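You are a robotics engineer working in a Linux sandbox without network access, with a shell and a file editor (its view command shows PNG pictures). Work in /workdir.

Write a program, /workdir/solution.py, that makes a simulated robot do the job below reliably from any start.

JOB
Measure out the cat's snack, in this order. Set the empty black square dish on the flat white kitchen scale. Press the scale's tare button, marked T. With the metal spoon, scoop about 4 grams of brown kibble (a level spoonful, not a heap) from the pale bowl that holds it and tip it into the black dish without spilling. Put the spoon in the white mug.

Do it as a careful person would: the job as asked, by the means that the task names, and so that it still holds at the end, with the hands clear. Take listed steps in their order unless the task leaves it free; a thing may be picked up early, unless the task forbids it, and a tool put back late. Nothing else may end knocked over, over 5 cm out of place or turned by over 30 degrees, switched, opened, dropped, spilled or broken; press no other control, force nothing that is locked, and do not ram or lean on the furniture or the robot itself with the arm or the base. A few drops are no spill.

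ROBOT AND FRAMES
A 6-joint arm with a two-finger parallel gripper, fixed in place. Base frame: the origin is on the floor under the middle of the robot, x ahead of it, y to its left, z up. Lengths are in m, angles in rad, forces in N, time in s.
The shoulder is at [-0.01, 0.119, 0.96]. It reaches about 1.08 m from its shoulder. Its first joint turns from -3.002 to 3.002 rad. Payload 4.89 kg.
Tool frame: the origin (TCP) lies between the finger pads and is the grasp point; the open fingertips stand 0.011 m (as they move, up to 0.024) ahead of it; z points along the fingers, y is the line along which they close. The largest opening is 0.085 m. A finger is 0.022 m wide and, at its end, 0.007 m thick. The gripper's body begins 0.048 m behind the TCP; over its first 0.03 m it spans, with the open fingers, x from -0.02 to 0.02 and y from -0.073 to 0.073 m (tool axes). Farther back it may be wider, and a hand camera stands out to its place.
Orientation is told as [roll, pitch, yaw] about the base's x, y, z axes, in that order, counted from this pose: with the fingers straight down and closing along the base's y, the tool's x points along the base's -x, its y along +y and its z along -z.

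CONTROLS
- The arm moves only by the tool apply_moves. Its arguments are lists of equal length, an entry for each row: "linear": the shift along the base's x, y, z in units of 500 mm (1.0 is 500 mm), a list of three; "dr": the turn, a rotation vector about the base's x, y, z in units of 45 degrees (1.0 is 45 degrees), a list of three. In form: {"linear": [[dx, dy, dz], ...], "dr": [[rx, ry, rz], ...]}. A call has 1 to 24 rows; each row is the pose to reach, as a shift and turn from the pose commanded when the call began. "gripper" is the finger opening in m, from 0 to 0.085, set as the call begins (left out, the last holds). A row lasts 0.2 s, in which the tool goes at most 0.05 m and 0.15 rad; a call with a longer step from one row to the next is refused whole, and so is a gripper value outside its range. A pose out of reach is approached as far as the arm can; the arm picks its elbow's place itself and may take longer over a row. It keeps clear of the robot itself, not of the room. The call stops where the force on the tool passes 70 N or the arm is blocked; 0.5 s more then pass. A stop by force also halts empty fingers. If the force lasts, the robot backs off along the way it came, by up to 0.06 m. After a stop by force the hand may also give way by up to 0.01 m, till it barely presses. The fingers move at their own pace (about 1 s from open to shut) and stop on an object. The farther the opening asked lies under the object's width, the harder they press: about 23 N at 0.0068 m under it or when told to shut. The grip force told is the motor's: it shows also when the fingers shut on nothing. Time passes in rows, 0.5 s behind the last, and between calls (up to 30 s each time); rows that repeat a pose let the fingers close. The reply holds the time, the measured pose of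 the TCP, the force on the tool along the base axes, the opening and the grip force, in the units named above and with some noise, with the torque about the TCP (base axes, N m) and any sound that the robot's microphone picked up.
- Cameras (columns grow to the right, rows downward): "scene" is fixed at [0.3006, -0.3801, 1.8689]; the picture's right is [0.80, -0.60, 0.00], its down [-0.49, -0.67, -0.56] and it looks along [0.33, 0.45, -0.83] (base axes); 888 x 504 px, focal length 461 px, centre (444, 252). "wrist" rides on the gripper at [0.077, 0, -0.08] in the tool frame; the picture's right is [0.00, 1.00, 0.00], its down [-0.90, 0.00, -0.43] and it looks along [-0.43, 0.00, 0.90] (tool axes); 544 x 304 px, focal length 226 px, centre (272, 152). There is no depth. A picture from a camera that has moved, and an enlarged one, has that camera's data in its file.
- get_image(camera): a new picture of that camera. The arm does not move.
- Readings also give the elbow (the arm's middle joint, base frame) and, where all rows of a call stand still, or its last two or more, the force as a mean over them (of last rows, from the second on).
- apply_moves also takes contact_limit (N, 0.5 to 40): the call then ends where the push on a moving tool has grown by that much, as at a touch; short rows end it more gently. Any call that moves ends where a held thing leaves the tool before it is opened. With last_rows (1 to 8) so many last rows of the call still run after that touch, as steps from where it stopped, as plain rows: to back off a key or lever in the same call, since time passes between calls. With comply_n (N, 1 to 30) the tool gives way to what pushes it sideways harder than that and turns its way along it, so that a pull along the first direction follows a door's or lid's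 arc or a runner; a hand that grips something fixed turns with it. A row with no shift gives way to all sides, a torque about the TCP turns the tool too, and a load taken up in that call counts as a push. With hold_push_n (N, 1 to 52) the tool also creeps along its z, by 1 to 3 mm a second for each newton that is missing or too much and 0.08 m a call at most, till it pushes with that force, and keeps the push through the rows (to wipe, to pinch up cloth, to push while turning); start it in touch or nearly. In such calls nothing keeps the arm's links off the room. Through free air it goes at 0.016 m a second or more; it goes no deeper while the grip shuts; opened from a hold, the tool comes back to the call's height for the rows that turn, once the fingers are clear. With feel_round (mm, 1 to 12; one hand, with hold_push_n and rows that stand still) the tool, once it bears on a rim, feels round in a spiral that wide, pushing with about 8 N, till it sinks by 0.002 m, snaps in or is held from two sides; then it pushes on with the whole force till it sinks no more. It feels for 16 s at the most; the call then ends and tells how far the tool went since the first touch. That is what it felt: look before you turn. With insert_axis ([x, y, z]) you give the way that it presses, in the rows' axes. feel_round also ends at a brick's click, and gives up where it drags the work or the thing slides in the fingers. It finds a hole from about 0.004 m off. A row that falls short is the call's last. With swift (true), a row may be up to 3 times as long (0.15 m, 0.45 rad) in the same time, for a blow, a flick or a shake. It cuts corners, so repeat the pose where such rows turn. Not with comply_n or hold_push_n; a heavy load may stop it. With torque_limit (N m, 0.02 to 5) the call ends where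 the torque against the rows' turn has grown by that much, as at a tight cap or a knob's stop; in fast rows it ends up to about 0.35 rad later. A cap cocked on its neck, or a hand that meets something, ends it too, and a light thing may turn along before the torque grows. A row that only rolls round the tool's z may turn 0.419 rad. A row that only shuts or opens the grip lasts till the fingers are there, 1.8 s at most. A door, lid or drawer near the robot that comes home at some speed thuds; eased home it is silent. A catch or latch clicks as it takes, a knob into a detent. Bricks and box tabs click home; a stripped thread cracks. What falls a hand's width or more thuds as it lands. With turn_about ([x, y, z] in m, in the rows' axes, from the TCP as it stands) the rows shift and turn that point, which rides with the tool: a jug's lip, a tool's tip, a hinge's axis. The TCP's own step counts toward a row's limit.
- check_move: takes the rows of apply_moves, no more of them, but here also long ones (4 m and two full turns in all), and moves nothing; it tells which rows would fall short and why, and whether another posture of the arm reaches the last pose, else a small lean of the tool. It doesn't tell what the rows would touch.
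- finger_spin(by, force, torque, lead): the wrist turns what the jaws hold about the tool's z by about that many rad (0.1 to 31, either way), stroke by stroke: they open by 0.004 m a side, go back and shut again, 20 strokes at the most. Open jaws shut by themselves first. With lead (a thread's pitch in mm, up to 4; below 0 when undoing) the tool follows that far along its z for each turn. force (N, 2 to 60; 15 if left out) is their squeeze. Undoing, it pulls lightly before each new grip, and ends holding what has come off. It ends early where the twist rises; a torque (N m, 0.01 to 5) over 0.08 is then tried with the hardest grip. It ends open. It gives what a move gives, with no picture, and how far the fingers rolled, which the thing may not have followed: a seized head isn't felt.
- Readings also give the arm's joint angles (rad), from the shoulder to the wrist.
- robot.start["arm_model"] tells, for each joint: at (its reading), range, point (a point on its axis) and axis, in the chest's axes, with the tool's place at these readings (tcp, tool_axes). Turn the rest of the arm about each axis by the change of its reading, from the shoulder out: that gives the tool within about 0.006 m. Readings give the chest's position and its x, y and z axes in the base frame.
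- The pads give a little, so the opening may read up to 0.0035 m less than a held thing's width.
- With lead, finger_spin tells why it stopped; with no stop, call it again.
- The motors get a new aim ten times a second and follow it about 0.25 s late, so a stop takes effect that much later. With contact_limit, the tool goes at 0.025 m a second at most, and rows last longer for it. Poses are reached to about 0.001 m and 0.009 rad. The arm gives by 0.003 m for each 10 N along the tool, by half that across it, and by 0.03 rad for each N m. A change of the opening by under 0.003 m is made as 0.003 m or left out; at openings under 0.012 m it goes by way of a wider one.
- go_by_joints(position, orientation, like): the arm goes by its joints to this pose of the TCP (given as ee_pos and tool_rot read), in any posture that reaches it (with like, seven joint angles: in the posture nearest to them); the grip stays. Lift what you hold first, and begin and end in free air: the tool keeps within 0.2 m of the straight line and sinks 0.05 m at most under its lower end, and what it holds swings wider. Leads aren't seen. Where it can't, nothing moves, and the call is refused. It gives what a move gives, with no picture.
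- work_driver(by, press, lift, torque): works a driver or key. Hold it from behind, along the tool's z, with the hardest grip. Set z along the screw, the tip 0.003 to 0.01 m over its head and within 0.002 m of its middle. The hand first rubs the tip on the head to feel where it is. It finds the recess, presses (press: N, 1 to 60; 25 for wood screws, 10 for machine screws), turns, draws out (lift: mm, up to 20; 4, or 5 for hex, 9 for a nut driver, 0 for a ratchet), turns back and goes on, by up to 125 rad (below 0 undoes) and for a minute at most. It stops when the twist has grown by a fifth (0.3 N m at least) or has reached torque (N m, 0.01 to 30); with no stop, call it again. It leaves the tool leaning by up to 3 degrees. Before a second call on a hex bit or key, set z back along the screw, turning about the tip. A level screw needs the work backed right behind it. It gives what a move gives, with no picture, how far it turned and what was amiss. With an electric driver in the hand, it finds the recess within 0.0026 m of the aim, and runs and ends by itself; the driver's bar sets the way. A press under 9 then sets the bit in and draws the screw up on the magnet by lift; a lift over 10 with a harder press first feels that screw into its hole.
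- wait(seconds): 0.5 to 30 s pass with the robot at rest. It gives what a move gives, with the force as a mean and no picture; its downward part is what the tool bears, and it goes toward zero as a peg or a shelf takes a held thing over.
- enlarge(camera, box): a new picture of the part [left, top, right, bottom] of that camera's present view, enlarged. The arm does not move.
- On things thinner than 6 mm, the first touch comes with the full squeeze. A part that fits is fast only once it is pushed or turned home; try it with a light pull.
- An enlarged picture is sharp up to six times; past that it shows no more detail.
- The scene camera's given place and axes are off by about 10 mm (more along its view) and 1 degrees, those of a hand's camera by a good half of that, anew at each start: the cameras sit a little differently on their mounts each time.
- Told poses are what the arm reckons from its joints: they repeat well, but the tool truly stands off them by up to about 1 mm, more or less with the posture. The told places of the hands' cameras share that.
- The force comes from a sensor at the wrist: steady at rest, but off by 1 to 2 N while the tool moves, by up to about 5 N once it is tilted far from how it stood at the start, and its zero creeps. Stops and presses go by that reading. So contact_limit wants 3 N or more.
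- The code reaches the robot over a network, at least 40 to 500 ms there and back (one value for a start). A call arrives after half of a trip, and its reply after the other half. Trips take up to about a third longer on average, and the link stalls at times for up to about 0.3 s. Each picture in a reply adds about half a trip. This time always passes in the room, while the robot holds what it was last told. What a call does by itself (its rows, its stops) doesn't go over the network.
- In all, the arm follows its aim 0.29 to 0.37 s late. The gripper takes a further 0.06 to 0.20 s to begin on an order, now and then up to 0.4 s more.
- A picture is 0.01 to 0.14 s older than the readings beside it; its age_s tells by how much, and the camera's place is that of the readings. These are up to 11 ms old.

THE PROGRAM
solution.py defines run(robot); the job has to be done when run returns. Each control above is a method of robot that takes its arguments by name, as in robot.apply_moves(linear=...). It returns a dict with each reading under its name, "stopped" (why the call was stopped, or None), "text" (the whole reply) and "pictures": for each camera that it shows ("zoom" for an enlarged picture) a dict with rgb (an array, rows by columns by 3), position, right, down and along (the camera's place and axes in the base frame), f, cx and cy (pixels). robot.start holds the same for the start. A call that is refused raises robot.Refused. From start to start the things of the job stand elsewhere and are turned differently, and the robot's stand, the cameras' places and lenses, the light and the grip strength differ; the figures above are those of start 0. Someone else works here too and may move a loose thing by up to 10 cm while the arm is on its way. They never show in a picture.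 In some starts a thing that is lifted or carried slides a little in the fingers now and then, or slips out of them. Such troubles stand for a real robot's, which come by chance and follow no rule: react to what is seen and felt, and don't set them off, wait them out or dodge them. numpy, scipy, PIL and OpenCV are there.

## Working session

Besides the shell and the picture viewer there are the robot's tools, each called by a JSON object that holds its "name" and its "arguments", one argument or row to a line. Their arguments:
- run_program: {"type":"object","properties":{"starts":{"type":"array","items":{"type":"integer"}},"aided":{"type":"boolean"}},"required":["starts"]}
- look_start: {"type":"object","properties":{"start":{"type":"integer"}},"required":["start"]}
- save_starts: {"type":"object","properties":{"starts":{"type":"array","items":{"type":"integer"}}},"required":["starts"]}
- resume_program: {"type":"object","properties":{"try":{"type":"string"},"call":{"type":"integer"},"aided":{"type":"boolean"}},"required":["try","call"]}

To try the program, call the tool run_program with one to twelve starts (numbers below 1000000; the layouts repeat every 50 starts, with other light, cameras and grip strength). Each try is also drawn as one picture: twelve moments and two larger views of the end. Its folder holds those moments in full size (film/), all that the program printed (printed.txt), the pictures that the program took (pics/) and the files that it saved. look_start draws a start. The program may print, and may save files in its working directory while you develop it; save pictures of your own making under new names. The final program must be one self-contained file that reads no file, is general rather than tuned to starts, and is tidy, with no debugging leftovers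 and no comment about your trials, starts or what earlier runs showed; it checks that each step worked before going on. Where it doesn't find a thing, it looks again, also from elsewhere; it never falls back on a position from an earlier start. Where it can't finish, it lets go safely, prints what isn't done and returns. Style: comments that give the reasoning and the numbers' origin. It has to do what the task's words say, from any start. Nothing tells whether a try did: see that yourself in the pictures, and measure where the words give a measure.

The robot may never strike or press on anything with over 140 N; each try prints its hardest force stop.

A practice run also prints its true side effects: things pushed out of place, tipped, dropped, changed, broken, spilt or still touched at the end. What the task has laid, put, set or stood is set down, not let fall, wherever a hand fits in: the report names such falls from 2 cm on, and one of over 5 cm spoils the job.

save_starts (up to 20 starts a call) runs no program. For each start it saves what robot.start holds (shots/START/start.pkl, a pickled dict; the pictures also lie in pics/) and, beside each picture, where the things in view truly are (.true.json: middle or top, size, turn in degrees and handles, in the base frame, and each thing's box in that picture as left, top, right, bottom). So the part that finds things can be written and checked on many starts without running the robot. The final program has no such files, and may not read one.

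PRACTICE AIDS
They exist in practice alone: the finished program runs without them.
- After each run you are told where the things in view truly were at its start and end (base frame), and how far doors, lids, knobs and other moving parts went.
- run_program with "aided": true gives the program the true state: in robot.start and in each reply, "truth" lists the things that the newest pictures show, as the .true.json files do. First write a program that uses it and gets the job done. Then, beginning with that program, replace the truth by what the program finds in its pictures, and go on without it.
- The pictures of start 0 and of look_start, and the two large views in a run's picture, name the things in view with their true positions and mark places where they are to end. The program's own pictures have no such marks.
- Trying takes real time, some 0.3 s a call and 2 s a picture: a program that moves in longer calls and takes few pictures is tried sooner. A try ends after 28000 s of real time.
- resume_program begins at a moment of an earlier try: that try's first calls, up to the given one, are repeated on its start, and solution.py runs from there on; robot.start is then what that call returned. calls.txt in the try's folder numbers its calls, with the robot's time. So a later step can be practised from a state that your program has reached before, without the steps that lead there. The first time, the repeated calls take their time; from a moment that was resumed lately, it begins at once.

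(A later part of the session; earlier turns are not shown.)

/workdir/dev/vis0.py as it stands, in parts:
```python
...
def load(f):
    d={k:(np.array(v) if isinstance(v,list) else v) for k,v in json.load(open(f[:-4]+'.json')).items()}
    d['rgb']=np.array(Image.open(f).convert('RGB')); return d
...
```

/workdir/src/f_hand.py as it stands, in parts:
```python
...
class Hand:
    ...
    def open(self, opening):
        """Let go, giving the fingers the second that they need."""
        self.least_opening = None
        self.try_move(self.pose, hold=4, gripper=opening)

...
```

{"name": "run_program", "arguments": {
  "starts": [183,383,102,117,129,130,136,138]
}}

```text
start 183: the program ran to its end; ended at 215 s after 116 calls; force stops 0; side effects: none; picture: runs/041_start183/film.png
truly, at the start (base frame, m): feeder dish middle [0.519, 0.327, 0.932], turned -106.0 degrees; kitchen scale pan top [0.692, 0.253, 0.928], turned -45.0 degrees; dessert spoon middle [0.221, 0.671, 0.914], turned -151.0 degrees; cat bowl middle [0.393, 0.426, 0.932], turned 134.0 degrees; mug middle [0.383, 0.77, 0.96], turned -75.0 degrees; kettle lid middle [0.53, 0.697, 1.125], turned to -0.0 degrees (shut 0.0, open 82.0); frother lid middle [0.661, 0.449, 1.098], turned -65.0 degrees; kettle middle [0.503, 0.702, 1.024], turned 170.0 degrees; milk frother start button middle [0.605, 0.423, 0.941], slid to -0.0 (shut 0.0, open 0.002); frothing jug middle [0.651, 0.47, 1.022], turned -65.0 degrees
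truly, at the end (base frame, m): feeder dish middle [0.691, 0.252, 0.95], turned -135.0 degrees; kitchen scale pan top [0.692, 0.253, 0.928], turned -45.0 degrees; kitchen scale tare button middle [0.657, 0.141, 0.929], slid to -0.0 (shut 0.0, open 0.002); dessert spoon middle [0.396, 0.802, 0.995], turned 32.0 degrees; cat bowl middle [0.393, 0.426, 0.932], turned 134.0 degrees; mug middle [0.383, 0.77, 0.96], turned -75.0 degrees; kitchen scale middle [0.679, 0.24, 0.919], turned -45.0 degrees; microwave door middle [0.853, 0.275, 1.046], turned to 0.0 degrees (shut 0.0, open 100.0); frother lid middle [0.661, 0.449, 1.098], turned -65.0 degrees; match box middle [0.82, 0.41, 1.184], turned 35.0 degrees; frothing jug middle [0.651, 0.47, 1.022], turned -65.0 degrees; milk frother start button middle [0.605, 0.423, 0.941], slid to -0.0 (shut 0.0, open 0.002); chocolate gift box middle [0.849, 0.085, 0.942], turned -49.0 degrees; milk frother middle [0.661, 0.449, 0.939], turned -65.0 degrees; microwave power dial middle [0.996, 0.093, 1.097], turned to 180.0 degrees (shut 0.0, open 180.0); microwave timer dial middle [0.996, 0.093, 1.004], turned to 0.0 degrees (shut 0.0, open 300.0)
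truly, parts that move: kettle lid turns from 0 (shut) to 82 (open) degrees: -0 at the start, -0 to -0 on the way, -0 at the end; milk frother start button slides from 0 (shut) to 2 (open) mm: -0 at the start, -0 to -0 on the way, -0 at the end; washing machine soap drawer slides from 0 (shut) to 200 (open) mm: 0 at the start, 0 to 0 on the way, 0 at the end; microwave door turns from 0 (shut) to 100 (open) degrees: 0 at the start, 0 to 0 on the way, 0 at the end; microwave power dial turns from 0 (shut) to 180 (open) degrees: 180 at the start, 180 to 180 on the way, 180 at the end; kitchen scale tare button slides from 0 (shut) to 2 (open) mm: -0 at the start, -0 to 1 on the way, -0 at the end; microwave timer dial turns from 0 (shut) to 300 (open) degrees: 0 at the start, 0 to 0 on the way, 0 at the end; microwave turntable turns from 0 (shut) to 90 (open) degrees: 0 at the start, 0 to 0 on the way, 0 at the end
Done: the scale shows 4 g, and the spoon is in the mug.
counts [8]

start 383: the program ran to its end; ended at 265 s after 136 calls; force stops 0; side effects: none; picture: runs/041_start383/film.png
truly, at the start (base frame, m): feeder dish middle [0.519, 0.327, 0.932], turned -106.0 degrees; kitchen scale pan top [0.691, 0.253, 0.928], turned -45.0 degrees; kitchen scale tare button middle [0.657, 0.141, 0.929], slid to -0.0 (shut 0.0, open 0.002); dessert spoon middle [0.221, 0.672, 0.914], turned -151.0 degrees; cat bowl middle [0.393, 0.426, 0.932], turned 134.0 degrees; mug middle [0.383, 0.771, 0.96], turned -75.0 degrees; kitchen scale middle [0.679, 0.241, 0.919], turned -45.0 degrees
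truly, at the end (base frame, m): feeder dish middle [0.691, 0.255, 0.95], turned -135.0 degrees; kitchen scale pan top [0.691, 0.253, 0.928], turned -45.0 degrees; kitchen scale tare button middle [0.657, 0.141, 0.929], slid to -0.0 (shut 0.0, open 0.002); dessert spoon middle [0.396, 0.801, 0.994], turned 41.0 degrees; cat bowl middle [0.393, 0.426, 0.932], turned 134.0 degrees; mug middle [0.383, 0.771, 0.96], turned -75.0 degrees; kitchen scale middle [0.679, 0.241, 0.919], turned -45.0 degrees; microwave door middle [0.853, 0.276, 1.046], turned to 0.0 degrees (shut 0.0, open 100.0); frother lid middle [0.661, 0.449, 1.098], turned -65.0 degrees; match box middle [0.82, 0.41, 1.184], turned 35.0 degrees; frothing jug middle [0.651, 0.47, 1.022], turned -65.0 degrees; milk frother start button middle [0.605, 0.423, 0.941], slid to -0.0 (shut 0.0, open 0.002); chocolate gift box middle [0.848, 0.085, 0.942], turned -49.0 degrees; milk frother middle [0.661, 0.449, 0.939], turned -65.0 degrees; microwave power dial middle [0.996, 0.094, 1.097], turned to 180.0 degrees (shut 0.0, open 180.0); microwave timer dial middle [0.996, 0.094, 1.004], turned to 0.0 degrees (shut 0.0, open 300.0)
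truly, parts that move: kitchen scale tare button slides from 0 (shut) to 2 (open) mm: -0 at the start, -0 to 1.4 on the way, -0 at the end; kettle lid turns from 0 (shut) to 82 (open) degrees: -0 at the start, -0 to -0 on the way, -0 at the end; milk frother start button slides from 0 (shut) to 2 (open) mm: -0 at the start, -0 to -0 on the way, -0 at the end; washing machine soap drawer slides from 0 (shut) to 200 (open) mm: 0 at the start, 0 to 0 on the way, 0 at the end; microwave door turns from 0 (shut) to 100 (open) degrees: 0 at the start, 0 to 0 on the way, 0 at the end; microwave power dial turns from 0 (shut) to 180 (open) degrees: 180 at the start, 180 to 180 on the way, 180 at the end; microwave turntable turns from 0 (shut) to 90 (open) degrees: 0 at the start, 0 to 0 on the way, 0 at the end; microwave timer dial turns from 0 (shut) to 300 (open) degrees: 0 at the start, 0 to 0 on the way, 0 at the end
Done: the scale shows 4 g, and the spoon is in the mug.
counts [6, 7, 8]

start 102: the program ran to its end; ended at 301 s after 176 calls; force stops 0; side effects: none; picture: runs/041_start102/film.png
truly, at the start (base frame, m): feeder dish middle [0.596, -0.134, 0.932], turned 93.0 degrees; kitchen scale pan top [0.668, -0.31, 0.928], turned -90.0 degrees; kitchen scale tare button middle [0.564, -0.365, 0.929], slid to -0.0 (shut 0.0, open 0.002); dessert spoon middle [0.659, 0.316, 0.914], turned -142.0 degrees; cat bowl middle [0.62, 0.02, 0.932], turned 2.0 degrees; mug middle [0.816, 0.274, 0.96], turned -120.0 degrees; kitchen scale middle [0.65, -0.31, 0.919], turned -90.0 degrees
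truly, at the end (base frame, m): feeder dish middle [0.669, -0.31, 0.95], turned 90.0 degrees; kitchen scale pan top [0.668, -0.31, 0.928], turned -90.0 degrees; kitchen scale tare button middle [0.564, -0.365, 0.929], slid to -0.0 (shut 0.0, open 0.002); dessert spoon middle [0.847, 0.287, 0.995], turned -2.0 degrees; cat bowl middle [0.62, 0.02, 0.932], turned 2.0 degrees; mug middle [0.816, 0.274, 0.96], turned -120.0 degrees; kitchen scale middle [0.65, -0.31, 0.919], turned -90.0 degrees; microwave door middle [0.798, -0.409, 1.046], turned to 0.0 degrees (shut 0.0, open 100.0); frother lid middle [0.785, -0.15, 1.098], turned -110.0 degrees; match box middle [0.87, -0.29, 1.184], turned -10.0 degrees; frothing jug middle [0.793, -0.128, 1.022], turned -110.0 degrees; milk frother start button middle [0.727, -0.129, 0.941], slid to -0.0 (shut 0.0, open 0.002); chocolate gift box middle [0.66, -0.54, 0.942], turned -94.0 degrees; milk frother middle [0.785, -0.15, 0.939], turned -110.0 degrees; microwave power dial middle [0.77, -0.638, 1.097], turned to 180.0 degrees (shut 0.0, open 180.0); microwave timer dial middle [0.77, -0.638, 1.004], turned to 0.0 degrees (shut 0.0, open 300.0)
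truly, parts that move: kitchen scale tare button slides from 0 (shut) to 2 (open) mm: -0 at the start, -0 to 1.5 on the way, -0 at the end; kettle lid turns from 0 (shut) to 82 (open) degrees: -0 at the start, -0 to -0 on the way, -0 at the end; milk frother start button slides from 0 (shut) to 2 (open) mm: -0 at the start, -0 to -0 on the way, -0 at the end; washing machine soap drawer slides from 0 (shut) to 200 (open) mm: 0 at the start, 0 to 0 on the way, 0 at the end; microwave door turns from 0 (shut) to 100 (open) degrees: 0 at the start, 0 to 0 on the way, 0 at the end; microwave power dial turns from 0 (shut) to 180 (open) degrees: 180 at the start, 180 to 180 on the way, 180 at the end; microwave turntable turns from 0 (shut) to 90 (open) degrees: 0 at the start, 0 to 0 on the way, 0 at the end; microwave timer dial turns from 0 (shut) to 300 (open) degrees: 0 at the start, 0 to 0 on the way, 0 at the end
Done: the scale shows 4 g, and the spoon is in the mug.
counts [10, 11, 11, 10, 10, 7, 9]

start 117: the program ran to its end; ended at 309 s after 184 calls; force stops 0; side effects: none; picture: runs/041_start117/film.png
truly, at the start (base frame, m): feeder dish middle [0.53, 0.013, 0.932], turned 74.0 degrees; kitchen scale pan top [0.618, -0.31, 0.928], turned -90.0 degrees; kitchen scale tare button middle [0.514, -0.365, 0.929], slid to -0.0 (shut 0.0, open 0.002); dessert spoon middle [0.581, 0.406, 0.914], turned -60.0 degrees; cat bowl middle [0.57, 0.207, 0.932], turned -152.0 degrees; mug middle [0.766, 0.274, 0.96], turned -120.0 degrees
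truly, at the end (base frame, m): feeder dish middle [0.619, -0.309, 0.95], turned 90.0 degrees; kitchen scale pan top [0.618, -0.31, 0.928], turned -90.0 degrees; kitchen scale tare button middle [0.514, -0.365, 0.929], slid to -0.0 (shut 0.0, open 0.002); dessert spoon middle [0.797, 0.286, 0.995], turned -4.0 degrees; cat bowl middle [0.57, 0.207, 0.932], turned -152.0 degrees; mug middle [0.766, 0.274, 0.96], turned -120.0 degrees; kitchen scale middle [0.6, -0.31, 0.919], turned -90.0 degrees; microwave door middle [0.748, -0.409, 1.046], turned to 0.0 degrees (shut 0.0, open 100.0); frother lid middle [0.735, -0.15, 1.098], turned -110.0 degrees; match box middle [0.82, -0.29, 1.184], turned -10.0 degrees; frothing jug middle [0.743, -0.128, 1.022], turned -110.0 degrees; milk frother start button middle [0.677, -0.129, 0.941], slid to -0.0 (shut 0.0, open 0.002); chocolate gift box middle [0.61, -0.54, 0.942], turned -94.0 degrees; milk frother middle [0.735, -0.15, 0.939], turned -110.0 degrees; microwave power dial middle [0.72, -0.639, 1.097], turned to 180.0 degrees (shut 0.0, open 180.0); microwave timer dial middle [0.72, -0.639, 1.004], turned to 0.0 degrees (shut 0.0, open 300.0)
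truly, parts that move: kitchen scale tare button slides from 0 (shut) to 2 (open) mm: -0 at the start, -0 to 1.6 on the way, -0 at the end; kettle lid turns from 0 (shut) to 82 (open) degrees: -0 at the start, -0 to -0 on the way, -0 at the end; kettle switch turns from 0 (shut) to 14 (open) degrees: 0 at the start, 0 to 0 on the way, 0 at the end; milk frother start button slides from 0 (shut) to 2 (open) mm: -0 at the start, -0 to -0 on the way, -0 at the end; washing machine soap drawer slides from 0 (shut) to 200 (open) mm: 0 at the start, 0 to 0 on the way, 0 at the end; microwave door turns from 0 (shut) to 100 (open) degrees: 0 at the start, 0 to 0 on the way, 0 at the end; microwave power dial turns from 0 (shut) to 180 (open) degrees: 180 at the start, 180 to 180 on the way, 180 at the end; microwave timer dial turns from 0 (shut) to 300 (open) degrees: 0 at the start, 0 to 0 on the way, 0 at the end
Looking again: the dish is not where it was.
Done: the scale shows 4 g, and the spoon is in the mug.
counts [10, 10, 10, 7, 8]

start 129: the program ran to its end; ended at 303 s after 167 calls; force stops 0; side effects: none; picture: runs/041_start129/film.png
truly, at the start (base frame, m): feeder dish middle [0.585, -0.03, 0.932], turned 166.0 degrees; kitchen scale pan top [0.668, -0.26, 0.928], turned -90.0 degrees; kitchen scale tare button middle [0.564, -0.315, 0.929], slid to -0.0 (shut 0.0, open 0.002); dessert spoon middle [0.598, 0.397, 0.914], turned -135.0 degrees; cat bowl middle [0.594, 0.133, 0.932], turned 153.0 degrees; mug middle [0.816, 0.324, 0.96], turned -120.0 degrees; kettle lid middle [0.868, 0.168, 1.125], turned to -0.0 degrees (shut 0.0, open 82.0); frother lid middle [0.785, -0.1, 1.098], turned -110.0 degrees
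truly, at the end (base frame, m): feeder dish middle [0.668, -0.258, 0.95], turned -180.0 degrees; kitchen scale pan top [0.668, -0.26, 0.928], turned -90.0 degrees; kitchen scale tare button middle [0.564, -0.315, 0.929], slid to -0.0 (shut 0.0, open 0.002); dessert spoon middle [0.843, 0.33, 0.992], turned 61.0 degrees; cat bowl middle [0.594, 0.133, 0.932], turned 153.0 degrees; mug middle [0.816, 0.324, 0.96], turned -120.0 degrees; kitchen scale middle [0.65, -0.26, 0.919], turned -90.0 degrees; microwave door middle [0.798, -0.359, 1.046], turned to 0.0 degrees (shut 0.0, open 100.0); frother lid middle [0.785, -0.1, 1.098], turned -110.0 degrees; match box middle [0.87, -0.24, 1.184], turned -10.0 degrees; frothing jug middle [0.793, -0.078, 1.022], turned -110.0 degrees; milk frother start button middle [0.727, -0.079, 0.941], slid to -0.0 (shut 0.0, open 0.002); chocolate gift box middle [0.66, -0.49, 0.942], turned -94.0 degrees; milk frother middle [0.785, -0.1, 0.939], turned -110.0 degrees; microwave power dial middle [0.77, -0.589, 1.097], turned to 180.0 degrees (shut 0.0, open 180.0); microwave timer dial middle [0.77, -0.589, 1.004], turned to 0.0 degrees (shut 0.0, open 300.0)
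truly, parts that move: kitchen scale tare button slides from 0 (shut) to 2 (open) mm: -0 at the start, -0 to 1.1 on the way, -0 at the end; kettle lid turns from 0 (shut) to 82 (open) degrees: -0 at the start, -0 to -0 on the way, -0 at the end; milk frother start button slides from 0 (shut) to 2 (open) mm: -0 at the start, -0 to -0 on the way, -0 at the end; washing machine program dial turns from 0 (shut) to 315 (open) degrees: 0 at the start, 0 to 0 on the way, 0 at the end; microwave door turns from 0 (shut) to 100 (open) degrees: 0 at the start, 0 to 0 on the way, 0 at the end; microwave power dial turns from 0 (shut) to 180 (open) degrees: 180 at the start, 180 to 180 on the way, 180 at the end; microwave timer dial turns from 0 (shut) to 300 (open) degrees: 0 at the start, 0 to 0 on the way, 0 at the end; microwave turntable turns from 0 (shut) to 90 (open) degrees: 0 at the start, 0 to 0 on the way, 0 at the end
Done: the scale shows 4 g, and the spoon is in the mug.
counts [6, 6, 11, 4, 8]

start 130: the program ran to its end; ended at 231 s after 117 calls; force stops 0; side effects: none; picture: runs/041_start130/film.png
truly, at the start (base frame, m): feeder dish middle [0.536, -0.079, 0.932], turned -29.0 degrees; kitchen scale pan top [0.618, -0.31, 0.928], turned -90.0 degrees; kitchen scale tare button middle [0.514, -0.365, 0.929], slid to -0.0 (shut 0.0, open 0.002); dessert spoon middle [0.567, 0.366, 0.914], turned -128.0 degrees; cat bowl middle [0.578, 0.111, 0.932], turned -104.0 degrees; mug middle [0.766, 0.274, 0.96], turned -120.0 degrees; frother lid middle [0.735, -0.15, 1.098], turned -110.0 degrees
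truly, at the end (base frame, m): feeder dish middle [0.618, -0.309, 0.95], turned 0.0 degrees; kitchen scale pan top [0.618, -0.31, 0.928], turned -90.0 degrees; kitchen scale tare button middle [0.514, -0.365, 0.929], slid to -0.0 (shut 0.0, open 0.002); dessert spoon middle [0.797, 0.286, 0.995], turned -4.0 degrees; cat bowl middle [0.578, 0.111, 0.932], turned -104.0 degrees; mug middle [0.766, 0.274, 0.96], turned -120.0 degrees; kitchen scale middle [0.6, -0.31, 0.919], turned -90.0 degrees; microwave door middle [0.748, -0.409, 1.046], turned to 0.0 degrees (shut 0.0, open 100.0); frother lid middle [0.735, -0.15, 1.098], turned -110.0 degrees; match box middle [0.82, -0.29, 1.184], turned -10.0 degrees; frothing jug middle [0.743, -0.128, 1.022], turned -110.0 degrees; milk frother start button middle [0.677, -0.129, 0.941], slid to -0.0 (shut 0.0, open 0.002); chocolate gift box middle [0.61, -0.54, 0.942], turned -94.0 degrees; milk frother middle [0.735, -0.15, 0.939], turned -110.0 degrees; microwave power dial middle [0.72, -0.639, 1.097], turned to 180.0 degrees (shut 0.0, open 180.0); microwave timer dial middle [0.72, -0.639, 1.004], turned to 0.0 degrees (shut 0.0, open 300.0)
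truly, parts that move: kitchen scale tare button slides from 0 (shut) to 2 (open) mm: -0 at the start, -0 to 1 on the way, -0 at the end; kettle lid turns from 0 (shut) to 82 (open) degrees: -0 at the start, -0 to -0 on the way, -0 at the end; kettle switch turns from 0 (shut) to 14 (open) degrees: 0 at the start, 0 to 0 on the way, 0 at the end; milk frother start button slides from 0 (shut) to 2 (open) mm: -0 at the start, -0 to -0 on the way, -0 at the end; washing machine soap drawer slides from 0 (shut) to 200 (open) mm: 0 at the start, 0 to 0 on the way, 0 at the end; microwave door turns from 0 (shut) to 100 (open) degrees: 0 at the start, 0 to 0 on the way, 0 at the end; microwave power dial turns from 0 (shut) to 180 (open) degrees: 180 at the start, 180 to 180 on the way, 180 at the end; washing machine program dial turns from 0 (shut) to 315 (open) degrees: 0 at the start, 0 to 0 on the way, 0 at the end
Done: the scale shows 4 g, and the spoon is in the mug.
counts [9]

start 136: the program ran to its end; ended at 233 s after 137 calls; force stops 0; side effects: none; picture: runs/041_start136/film.png
truly, at the start (base frame, m): feeder dish middle [0.522, -0.18, 0.932], turned -66.0 degrees; kitchen scale pan top [0.618, -0.36, 0.928], turned -90.0 degrees; kitchen scale tare button middle [0.514, -0.415, 0.929], slid to -0.0 (shut 0.0, open 0.002); dessert spoon middle [0.582, 0.3, 0.914], turned 115.0 degrees; cat bowl middle [0.539, 0.019, 0.932], turned -41.0 degrees; mug middle [0.766, 0.224, 0.96], turned -120.0 degrees
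truly, at the end (base frame, m): feeder dish middle [0.619, -0.36, 0.95], turned -90.0 degrees; kitchen scale pan top [0.618, -0.36, 0.928], turned -90.0 degrees; kitchen scale tare button middle [0.514, -0.415, 0.929], slid to -0.0 (shut 0.0, open 0.002); dessert spoon middle [0.795, 0.234, 0.994], turned 24.0 degrees; cat bowl middle [0.539, 0.019, 0.932], turned -41.0 degrees; mug middle [0.766, 0.224, 0.96], turned -120.0 degrees; kitchen scale middle [0.6, -0.36, 0.919], turned -90.0 degrees; microwave door middle [0.748, -0.459, 1.046], turned to 0.0 degrees (shut 0.0, open 100.0); frother lid middle [0.735, -0.2, 1.098], turned -110.0 degrees; match box middle [0.82, -0.34, 1.184], turned -10.0 degrees; frothing jug middle [0.743, -0.178, 1.022], turned -110.0 degrees; milk frother start button middle [0.677, -0.179, 0.941], slid to -0.0 (shut 0.0, open 0.002); chocolate gift box middle [0.61, -0.59, 0.942], turned -94.0 degrees; milk frother middle [0.735, -0.2, 0.939], turned -110.0 degrees; microwave power dial middle [0.72, -0.689, 1.097], turned to 180.0 degrees (shut 0.0, open 180.0); microwave timer dial middle [0.72, -0.689, 1.004], turned to 0.0 degrees (shut 0.0, open 300.0)
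truly, parts that move: kitchen scale tare button slides from 0 (shut) to 2 (open) mm: -0 at the start, -0 to 0.9 on the way, -0 at the end; kettle lid turns from 0 (shut) to 82 (open) degrees: -0 at the start, -0 to -0 on the way, -0 at the end; kettle switch turns from 0 (shut) to 14 (open) degrees: 0 at the start, 0 to 0 on the way, 0 at the end; milk frother start button slides from 0 (shut) to 2 (open) mm: -0 at the start, -0 to -0 on the way, -0 at the end; microwave door turns from 0 (shut) to 100 (open) degrees: 0 at the start, 0 to 0 on the way, 0 at the end; microwave turntable turns from 0 (shut) to 90 (open) degrees: 0 at the start, 0 to 0 on the way, 0 at the end; microwave timer dial turns from 0 (shut) to 300 (open) degrees: 0 at the start, 0 to 0 on the way, 0 at the end; microwave power dial turns from 0 (shut) to 180 (open) degrees: 180 at the start, 180 to 180 on the way, 180 at the end
Done: the scale shows 4 g, and the spoon is in the mug.
counts [7, 7, 9]

start 138: the program ran to its end; ended at 332 s after 167 calls; force stops 0; side effects: none; picture: runs/041_start138/film.png
truly, at the start (base frame, m): feeder dish middle [0.531, -0.118, 0.932], turned -174.0 degrees; kitchen scale pan top [0.618, -0.36, 0.928], turned -90.0 degrees; kitchen scale tare button middle [0.514, -0.415, 0.929], slid to -0.0 (shut 0.0, open 0.002); dessert spoon middle [0.607, 0.191, 0.914], turned 43.0 degrees; cat bowl middle [0.57, 0.02, 0.932], turned -90.0 degrees; mug middle [0.766, 0.224, 0.96], turned -120.0 degrees
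truly, at the end (base frame, m): feeder dish middle [0.617, -0.36, 0.95], turned -180.0 degrees; kitchen scale pan top [0.618, -0.36, 0.928], turned -90.0 degrees; kitchen scale tare button middle [0.514, -0.415, 0.929], slid to -0.0 (shut 0.0, open 0.002); dessert spoon middle [0.797, 0.237, 0.995], turned -14.0 degrees; cat bowl middle [0.57, 0.02, 0.932], turned -90.0 degrees; mug middle [0.766, 0.224, 0.96], turned -120.0 degrees; kitchen scale middle [0.6, -0.36, 0.919], turned -90.0 degrees; microwave door middle [0.748, -0.459, 1.046], turned to 0.0 degrees (shut 0.0, open 100.0); frother lid middle [0.735, -0.2, 1.098], turned -110.0 degrees; match box middle [0.82, -0.34, 1.184], turned -10.0 degrees; frothing jug middle [0.743, -0.178, 1.022], turned -110.0 degrees; milk frother start button middle [0.677, -0.179, 0.941], slid to -0.0 (shut 0.0, open 0.002); chocolate gift box middle [0.61, -0.59, 0.942], turned -94.0 degrees; milk frother middle [0.735, -0.2, 0.939], turned -110.0 degrees; microwave power dial middle [0.72, -0.689, 1.097], turned to 180.0 degrees (shut 0.0, open 180.0); microwave timer dial middle [0.72, -0.689, 1.004], turned to 0.0 degrees (shut 0.0, open 300.0)
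truly, parts that move: kitchen scale tare button slides from 0 (shut) to 2 (open) mm: -0 at the start, -0 to 1.6 on the way, -0 at the end; kettle lid turns from 0 (shut) to 82 (open) degrees: -0 at the start, -0 to -0 on the way, -0 at the end; kettle switch turns from 0 (shut) to 14 (open) degrees: 0 at the start, 0 to 0 on the way, 0 at the end; milk frother start button slides from 0 (shut) to 2 (open) mm: -0 at the start, -0 to -0 on the way, -0 at the end; microwave door turns from 0 (shut) to 100 (open) degrees: 0 at the start, 0 to 0 on the way, 0 at the end; microwave turntable turns from 0 (shut) to 90 (open) degrees: 0 at the start, 0 to 0 on the way, 0 at the end; microwave timer dial turns from 0 (shut) to 300 (open) degrees: 0 at the start, 0 to 0 on the way, 0 at the end; microwave power dial turns from 0 (shut) to 180 (open) degrees: 180 at the start, 180 to 180 on the way, 180 at the end
Done: the scale shows 4 g, and the spoon is in the mug.
counts [6, 7, 7, 7, 6, 8]
```

```bash
cd /workdir && cat dev/t36.py; cat dev/t30.py; cat > dev/t40.py <<'E'
"""For any build: last wide wrist picture over the scale, and the one over the mug, for each try."""
import sys,glob
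from PIL import Image, ImageDraw
runs=sys.argv[2:]; k=int(sys.argv[1])
W=Image.new('RGB',(544*2,304*((len(runs)+1)//2)))
for i,r in enumerate(runs):
    f=sorted(glob.glob(r+'/pics/*_wrist.png'))[-k]
    im=Image.open(f).convert('RGB').point(lambda v:int(255*(v/255)**0.7)); ImageDraw.Draw(im).text((4,4),r[5:],fill=(255,255,0))
    W.paste(im,((i%2)*544,(i//2)*304))
W.save('view/a.png')
E
python dev/t40.py 1 runs/041_*
```

```text
# load after the scoop and on arrival over the dish
import sys,pickle; sys.path.insert(0,'dev')
from ds import *
g=load_src(ALL); globals().update(g)
ims=[]
for r in sys.argv[1:]:
    L=pickle.load(open(f'{r}/log.pkl','rb'))
    for a,b in zip(L,L[1:]):
        if a['tag']=='count' and b['tag']=='spot' and b['thing']=='dish':
            v=unview(a['views'][0]); w=unview(b['view'])
            w.origin,w.axes=v.origin,v.axes
            grid=level_grid(np.array([-0.022,0,0.012]),0.04,0.0004)
            im=np.hstack([(255*(x.colours(grid)[0]/255)**0.6)[::-1,::-1][:,25:-25] for x in (v,w)]).copy()
            cv2.putText(im,r[5:].replace('start','')+' n=%d'%a['n'],(3,195),0,0.5,(0,255,0),1); ims.append(im)
mont(ims,5,'a',1.0)
import sys,pickle; sys.path.insert(0,'dev')
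from ds import *
g=load_src(ALL); globals().update(g)
ims=[]
for r in sys.argv[1:]:
    L=pickle.load(open(f'{r}/log.pkl','rb'))
    es=[e for e in L if e['tag']=='count'][-1:]+[e for e in L if e['tag']=='dish'][-1:]
    for e in es:
        v=unview(e['views'][0] if e['tag']=='count' else e['view'])
        im=draw(v,gamma=0.7)[:,120:424].copy()
        cv2.putText(im,r[9:]+' '+str(e.get('n','')),(3,295),0,0.6,(0,255,0),2); ims.append(im)
mont(ims,4,'a',1.0)
```

View /workdir/view/a.png

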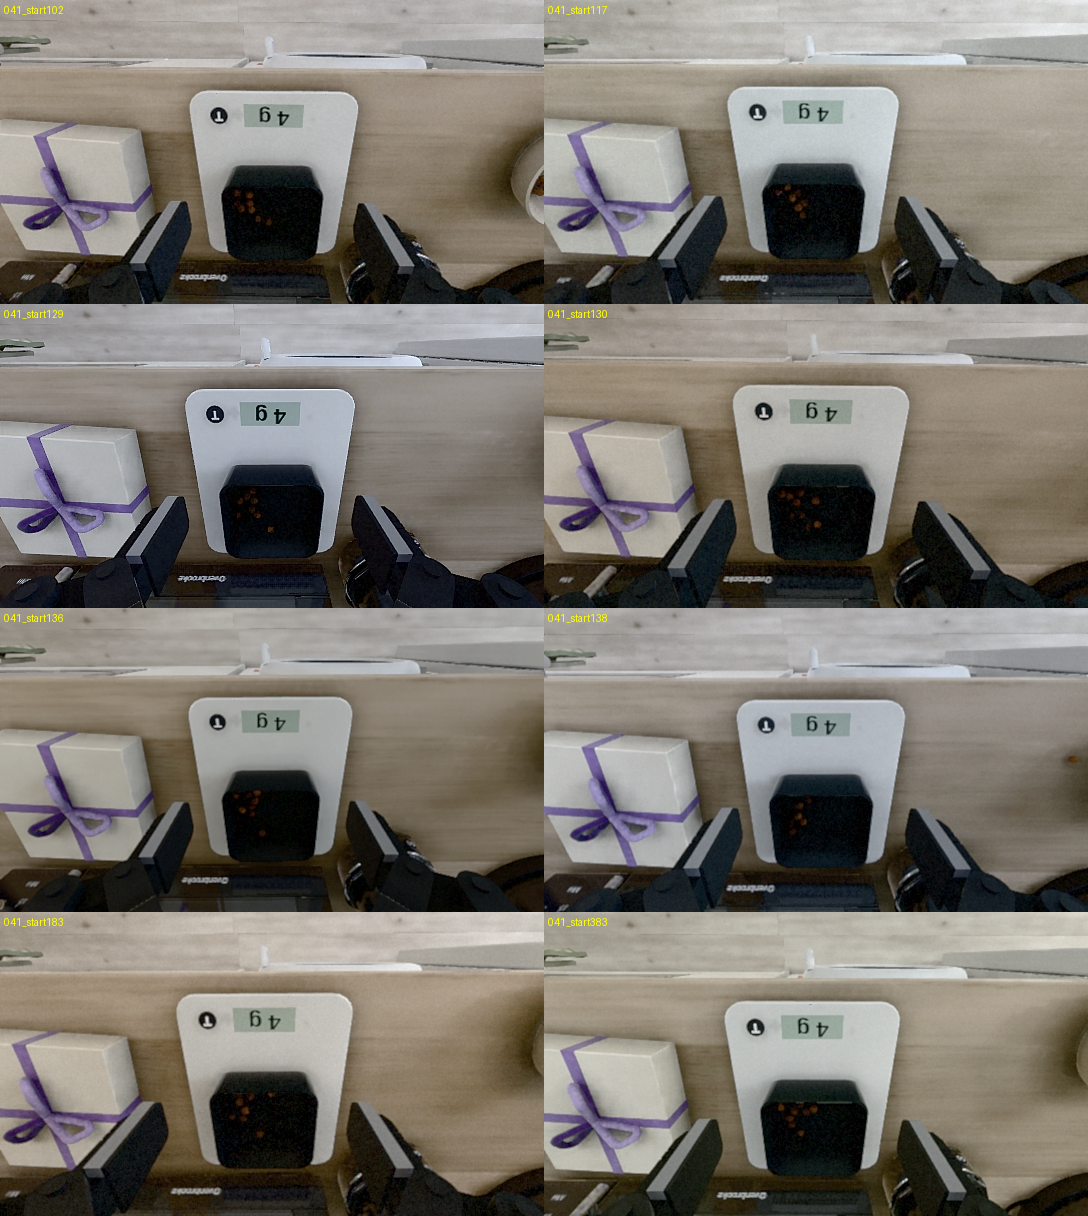

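```bash
cd /workdir && grep -n "scoop\|regrip\|seat\|stop" runs/041_start138/trace.txt | cut -c1-130 | tail -40; ls runs/041_start138/pics/*.png | tail -36 | xargs -n1 basename | tr '\n' ' '
```

```text
10:  63.4    stop: stopped in row 9: touchs [ 0.5687 -0.3608  0.9674] [ 0.5 -0.6  0.8]
14:  83.9    stop: stopped in row 11: touch [ 0.514  -0.4152  0.9528] [ 0.2 -1.1  2.4]
22: 111.9    stop: stopped in row 7: touchs [0.5947 0.2021 0.934 ] [ 0.  -0.2  1. ]
25: 114.7 seat err 0.8 slide [-0.1 -0.4  0. ] open 0.0088 True 
26: 129.1    stop: stopped in row 9: touchs [0.5686 0.1267 0.9648] [0.3 0.  0.4]
29: 135.5 seat err 1.0 slide [ 1.8 -0.3  0. ] open 0.0092 True 
30: 137.7 regrip -> None
32: 139.3 seat err 1.0 slide [ 1.6 -0.2  0.1] open 0.0092 True 
33: 152.5 scoop 0.01 -> 6
35: 159.8 seat err 1.0 slide [ 1.6 -0.   0.2] open 0.0092 True 
36: 173.2 scoop 0.0062340425531914895 -> 7
38: 180.5 seat err 1.0 slide [ 1.7  0.1 -0.1] open 0.0092 True 
39: 193.7 scoop 0.0039680851063829785 -> 7
41: 201.0 seat err 1.0 slide [ 1.7  0.1 -0.2] open 0.0092 True 
42: 214.3 scoop 0.0017021276595744679 -> 7
44: 221.6 seat err 1.0 slide [ 1.7  0.1 -0.2] open 0.0088 True 
45: 235.1 scoop -0.0005638297872340428 -> 6
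47: 242.4 seat err 1.0 slide [ 1.7  0.2 -0.3] open 0.0088 True 
48: 255.8 scoop -0.0043297872340425534 -> 8
52: 275.3 seat err 1.0 slide [ 1.7  0.2 -0.6] open 0.0088 True 
53: 280.5    stop: stopped in row 9: touchs [0.5691 0.0134 0.9661] [0.4 0.  0.1]
56: 288.0 seat err 1.2 slide [-0.3  0.3  0. ] open 0.0112 True 
57: 290.1 regrip -> None
59: 292.3 seat err 1.2 slide [-0.5  0.3 -0.6] open 0.0112 True 
60: 298.3 seat err 1.2 slide [-0.2  0.3 -0.3] open 0.0112 True 
068_wrist.png 073_wrist.png 078_zoom.png 091_zoom.png 095_wrist.png 096_zoom.png 102_zoom.png 107_wrist.png 108_zoom.png 114_zoom.png 119_wrist.png 120_zoom.png 126_zoom.png 130_wrist.png 131_zoom.png 137_zoom.png 142_wrist.png 143_zoom.png 149_zoom.png 153_wrist.png 154_zoom.png 160_zoom.png 164_wrist.png 167_zoom.png 169_wrist.png 170_zoom.png 177_zoom.png 181_wrist.png 182_zoom.png 184_zoom.png 186_wrist.png 193_wrist.png 196_wrist.png 197_zoom.png 200_wrist.png 201_zoom.png 
```

```bash
cd /workdir && python - <<'E'
from PIL import Image, ImageDraw
names='095_wrist 107_wrist 119_wrist 130_wrist 142_wrist 153_wrist 169_wrist 102_zoom 114_zoom 126_zoom 137_zoom 149_zoom 160_zoom 164_wrist'.split()
W=Image.new('RGB',(400*3,224*5))
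for i,n in enumerate(names):
    im=Image.open(f'runs/041_start138/pics/{n}.png').convert('RGB').point(lambda v:int(255*(v/255)**0.7)).resize((400,224)); ImageDraw.Draw(im).text((4,4),n,fill=(255,255,0))
    W.paste(im,((i%3)*400,(i//3)*224))
W.save('view/a.png')
E
```

```text
(no output)
```

View /workdir/view/a.png

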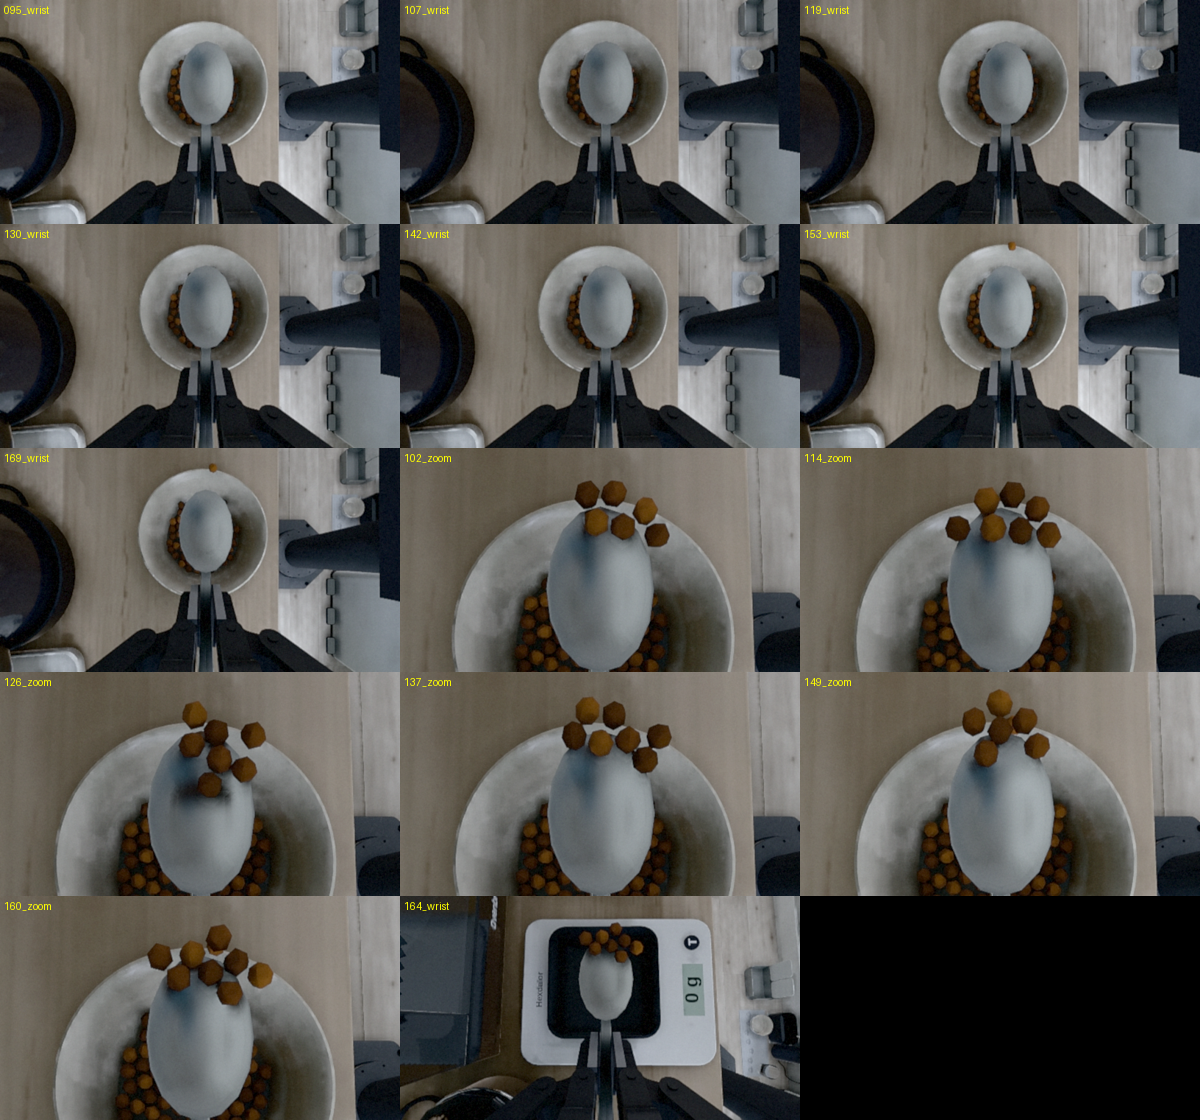

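```bash
cd /workdir && grep -n "^BOWL_\|^CUP_\|^OVERHANG\|^PIECE" src/*.py; python - <<'E'
import json, numpy as np
from PIL import Image, ImageDraw
d='runs/041_start138/pics/'
def cam(n): return json.load(open(d+n+'.json'))
c=cam('153_wrist'); print(c.keys())
px=np.array([(1012-800)*544/400,(245-224)*304/224])
ray=np.array(c['along'])+np.array(c['right'])*(px[0]-c['cx'])/c['f']+np.array(c['down'])*(px[1]-c['cy'])/c['f']
P=np.array(c['position'])+ray*(0.915-c['position'][2])/ray[2]; print(P)
z=cam('149_zoom'); v=P-np.array(z['position'])
q=(z['cx']+z['f']*v@z['right']/(v@z['along']), z['cy']+z['f']*v@z['down']/(v@z['along'])); print(q)
im=Image.open(d+'149_zoom.png').convert('RGB').point(lambda v:int(255*(v/255)**0.7)); ImageDraw.Draw(im).ellipse([q[0]-9,q[1]-9,q[0]+9,q[1]+9],outline=(0,255,0)); im.resize((1088,608)).save('view/a.png')
E
```

```text
src/d_things.py:8:BOWL_RADIUS, BOWL_HEIGHT = 0.0653, 0.043
src/d_things.py:13:CUP_HALF, CUP_HEIGHT = np.array([0.0275, 0.0175]), 0.008
src/d_things.py:15:PIECE_RADIUS = 0.0038
src/d_things.py:16:OVERHANG = 0.016                # how far a load can stand out past the cup's rim
src/d_things.py:17:PIECE_GRAMS = 0.47              # by the scale, so 8 or 9 pieces make 4 g
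dict_keys(['position', 'right', 'down', 'along', 'f', 'cx', 'cy', 'age_s'])
[ 0.55352064 -0.06219171  0.915     ]
(np.float64(290.38242499513814), np.float64(68.89463862657144))
```

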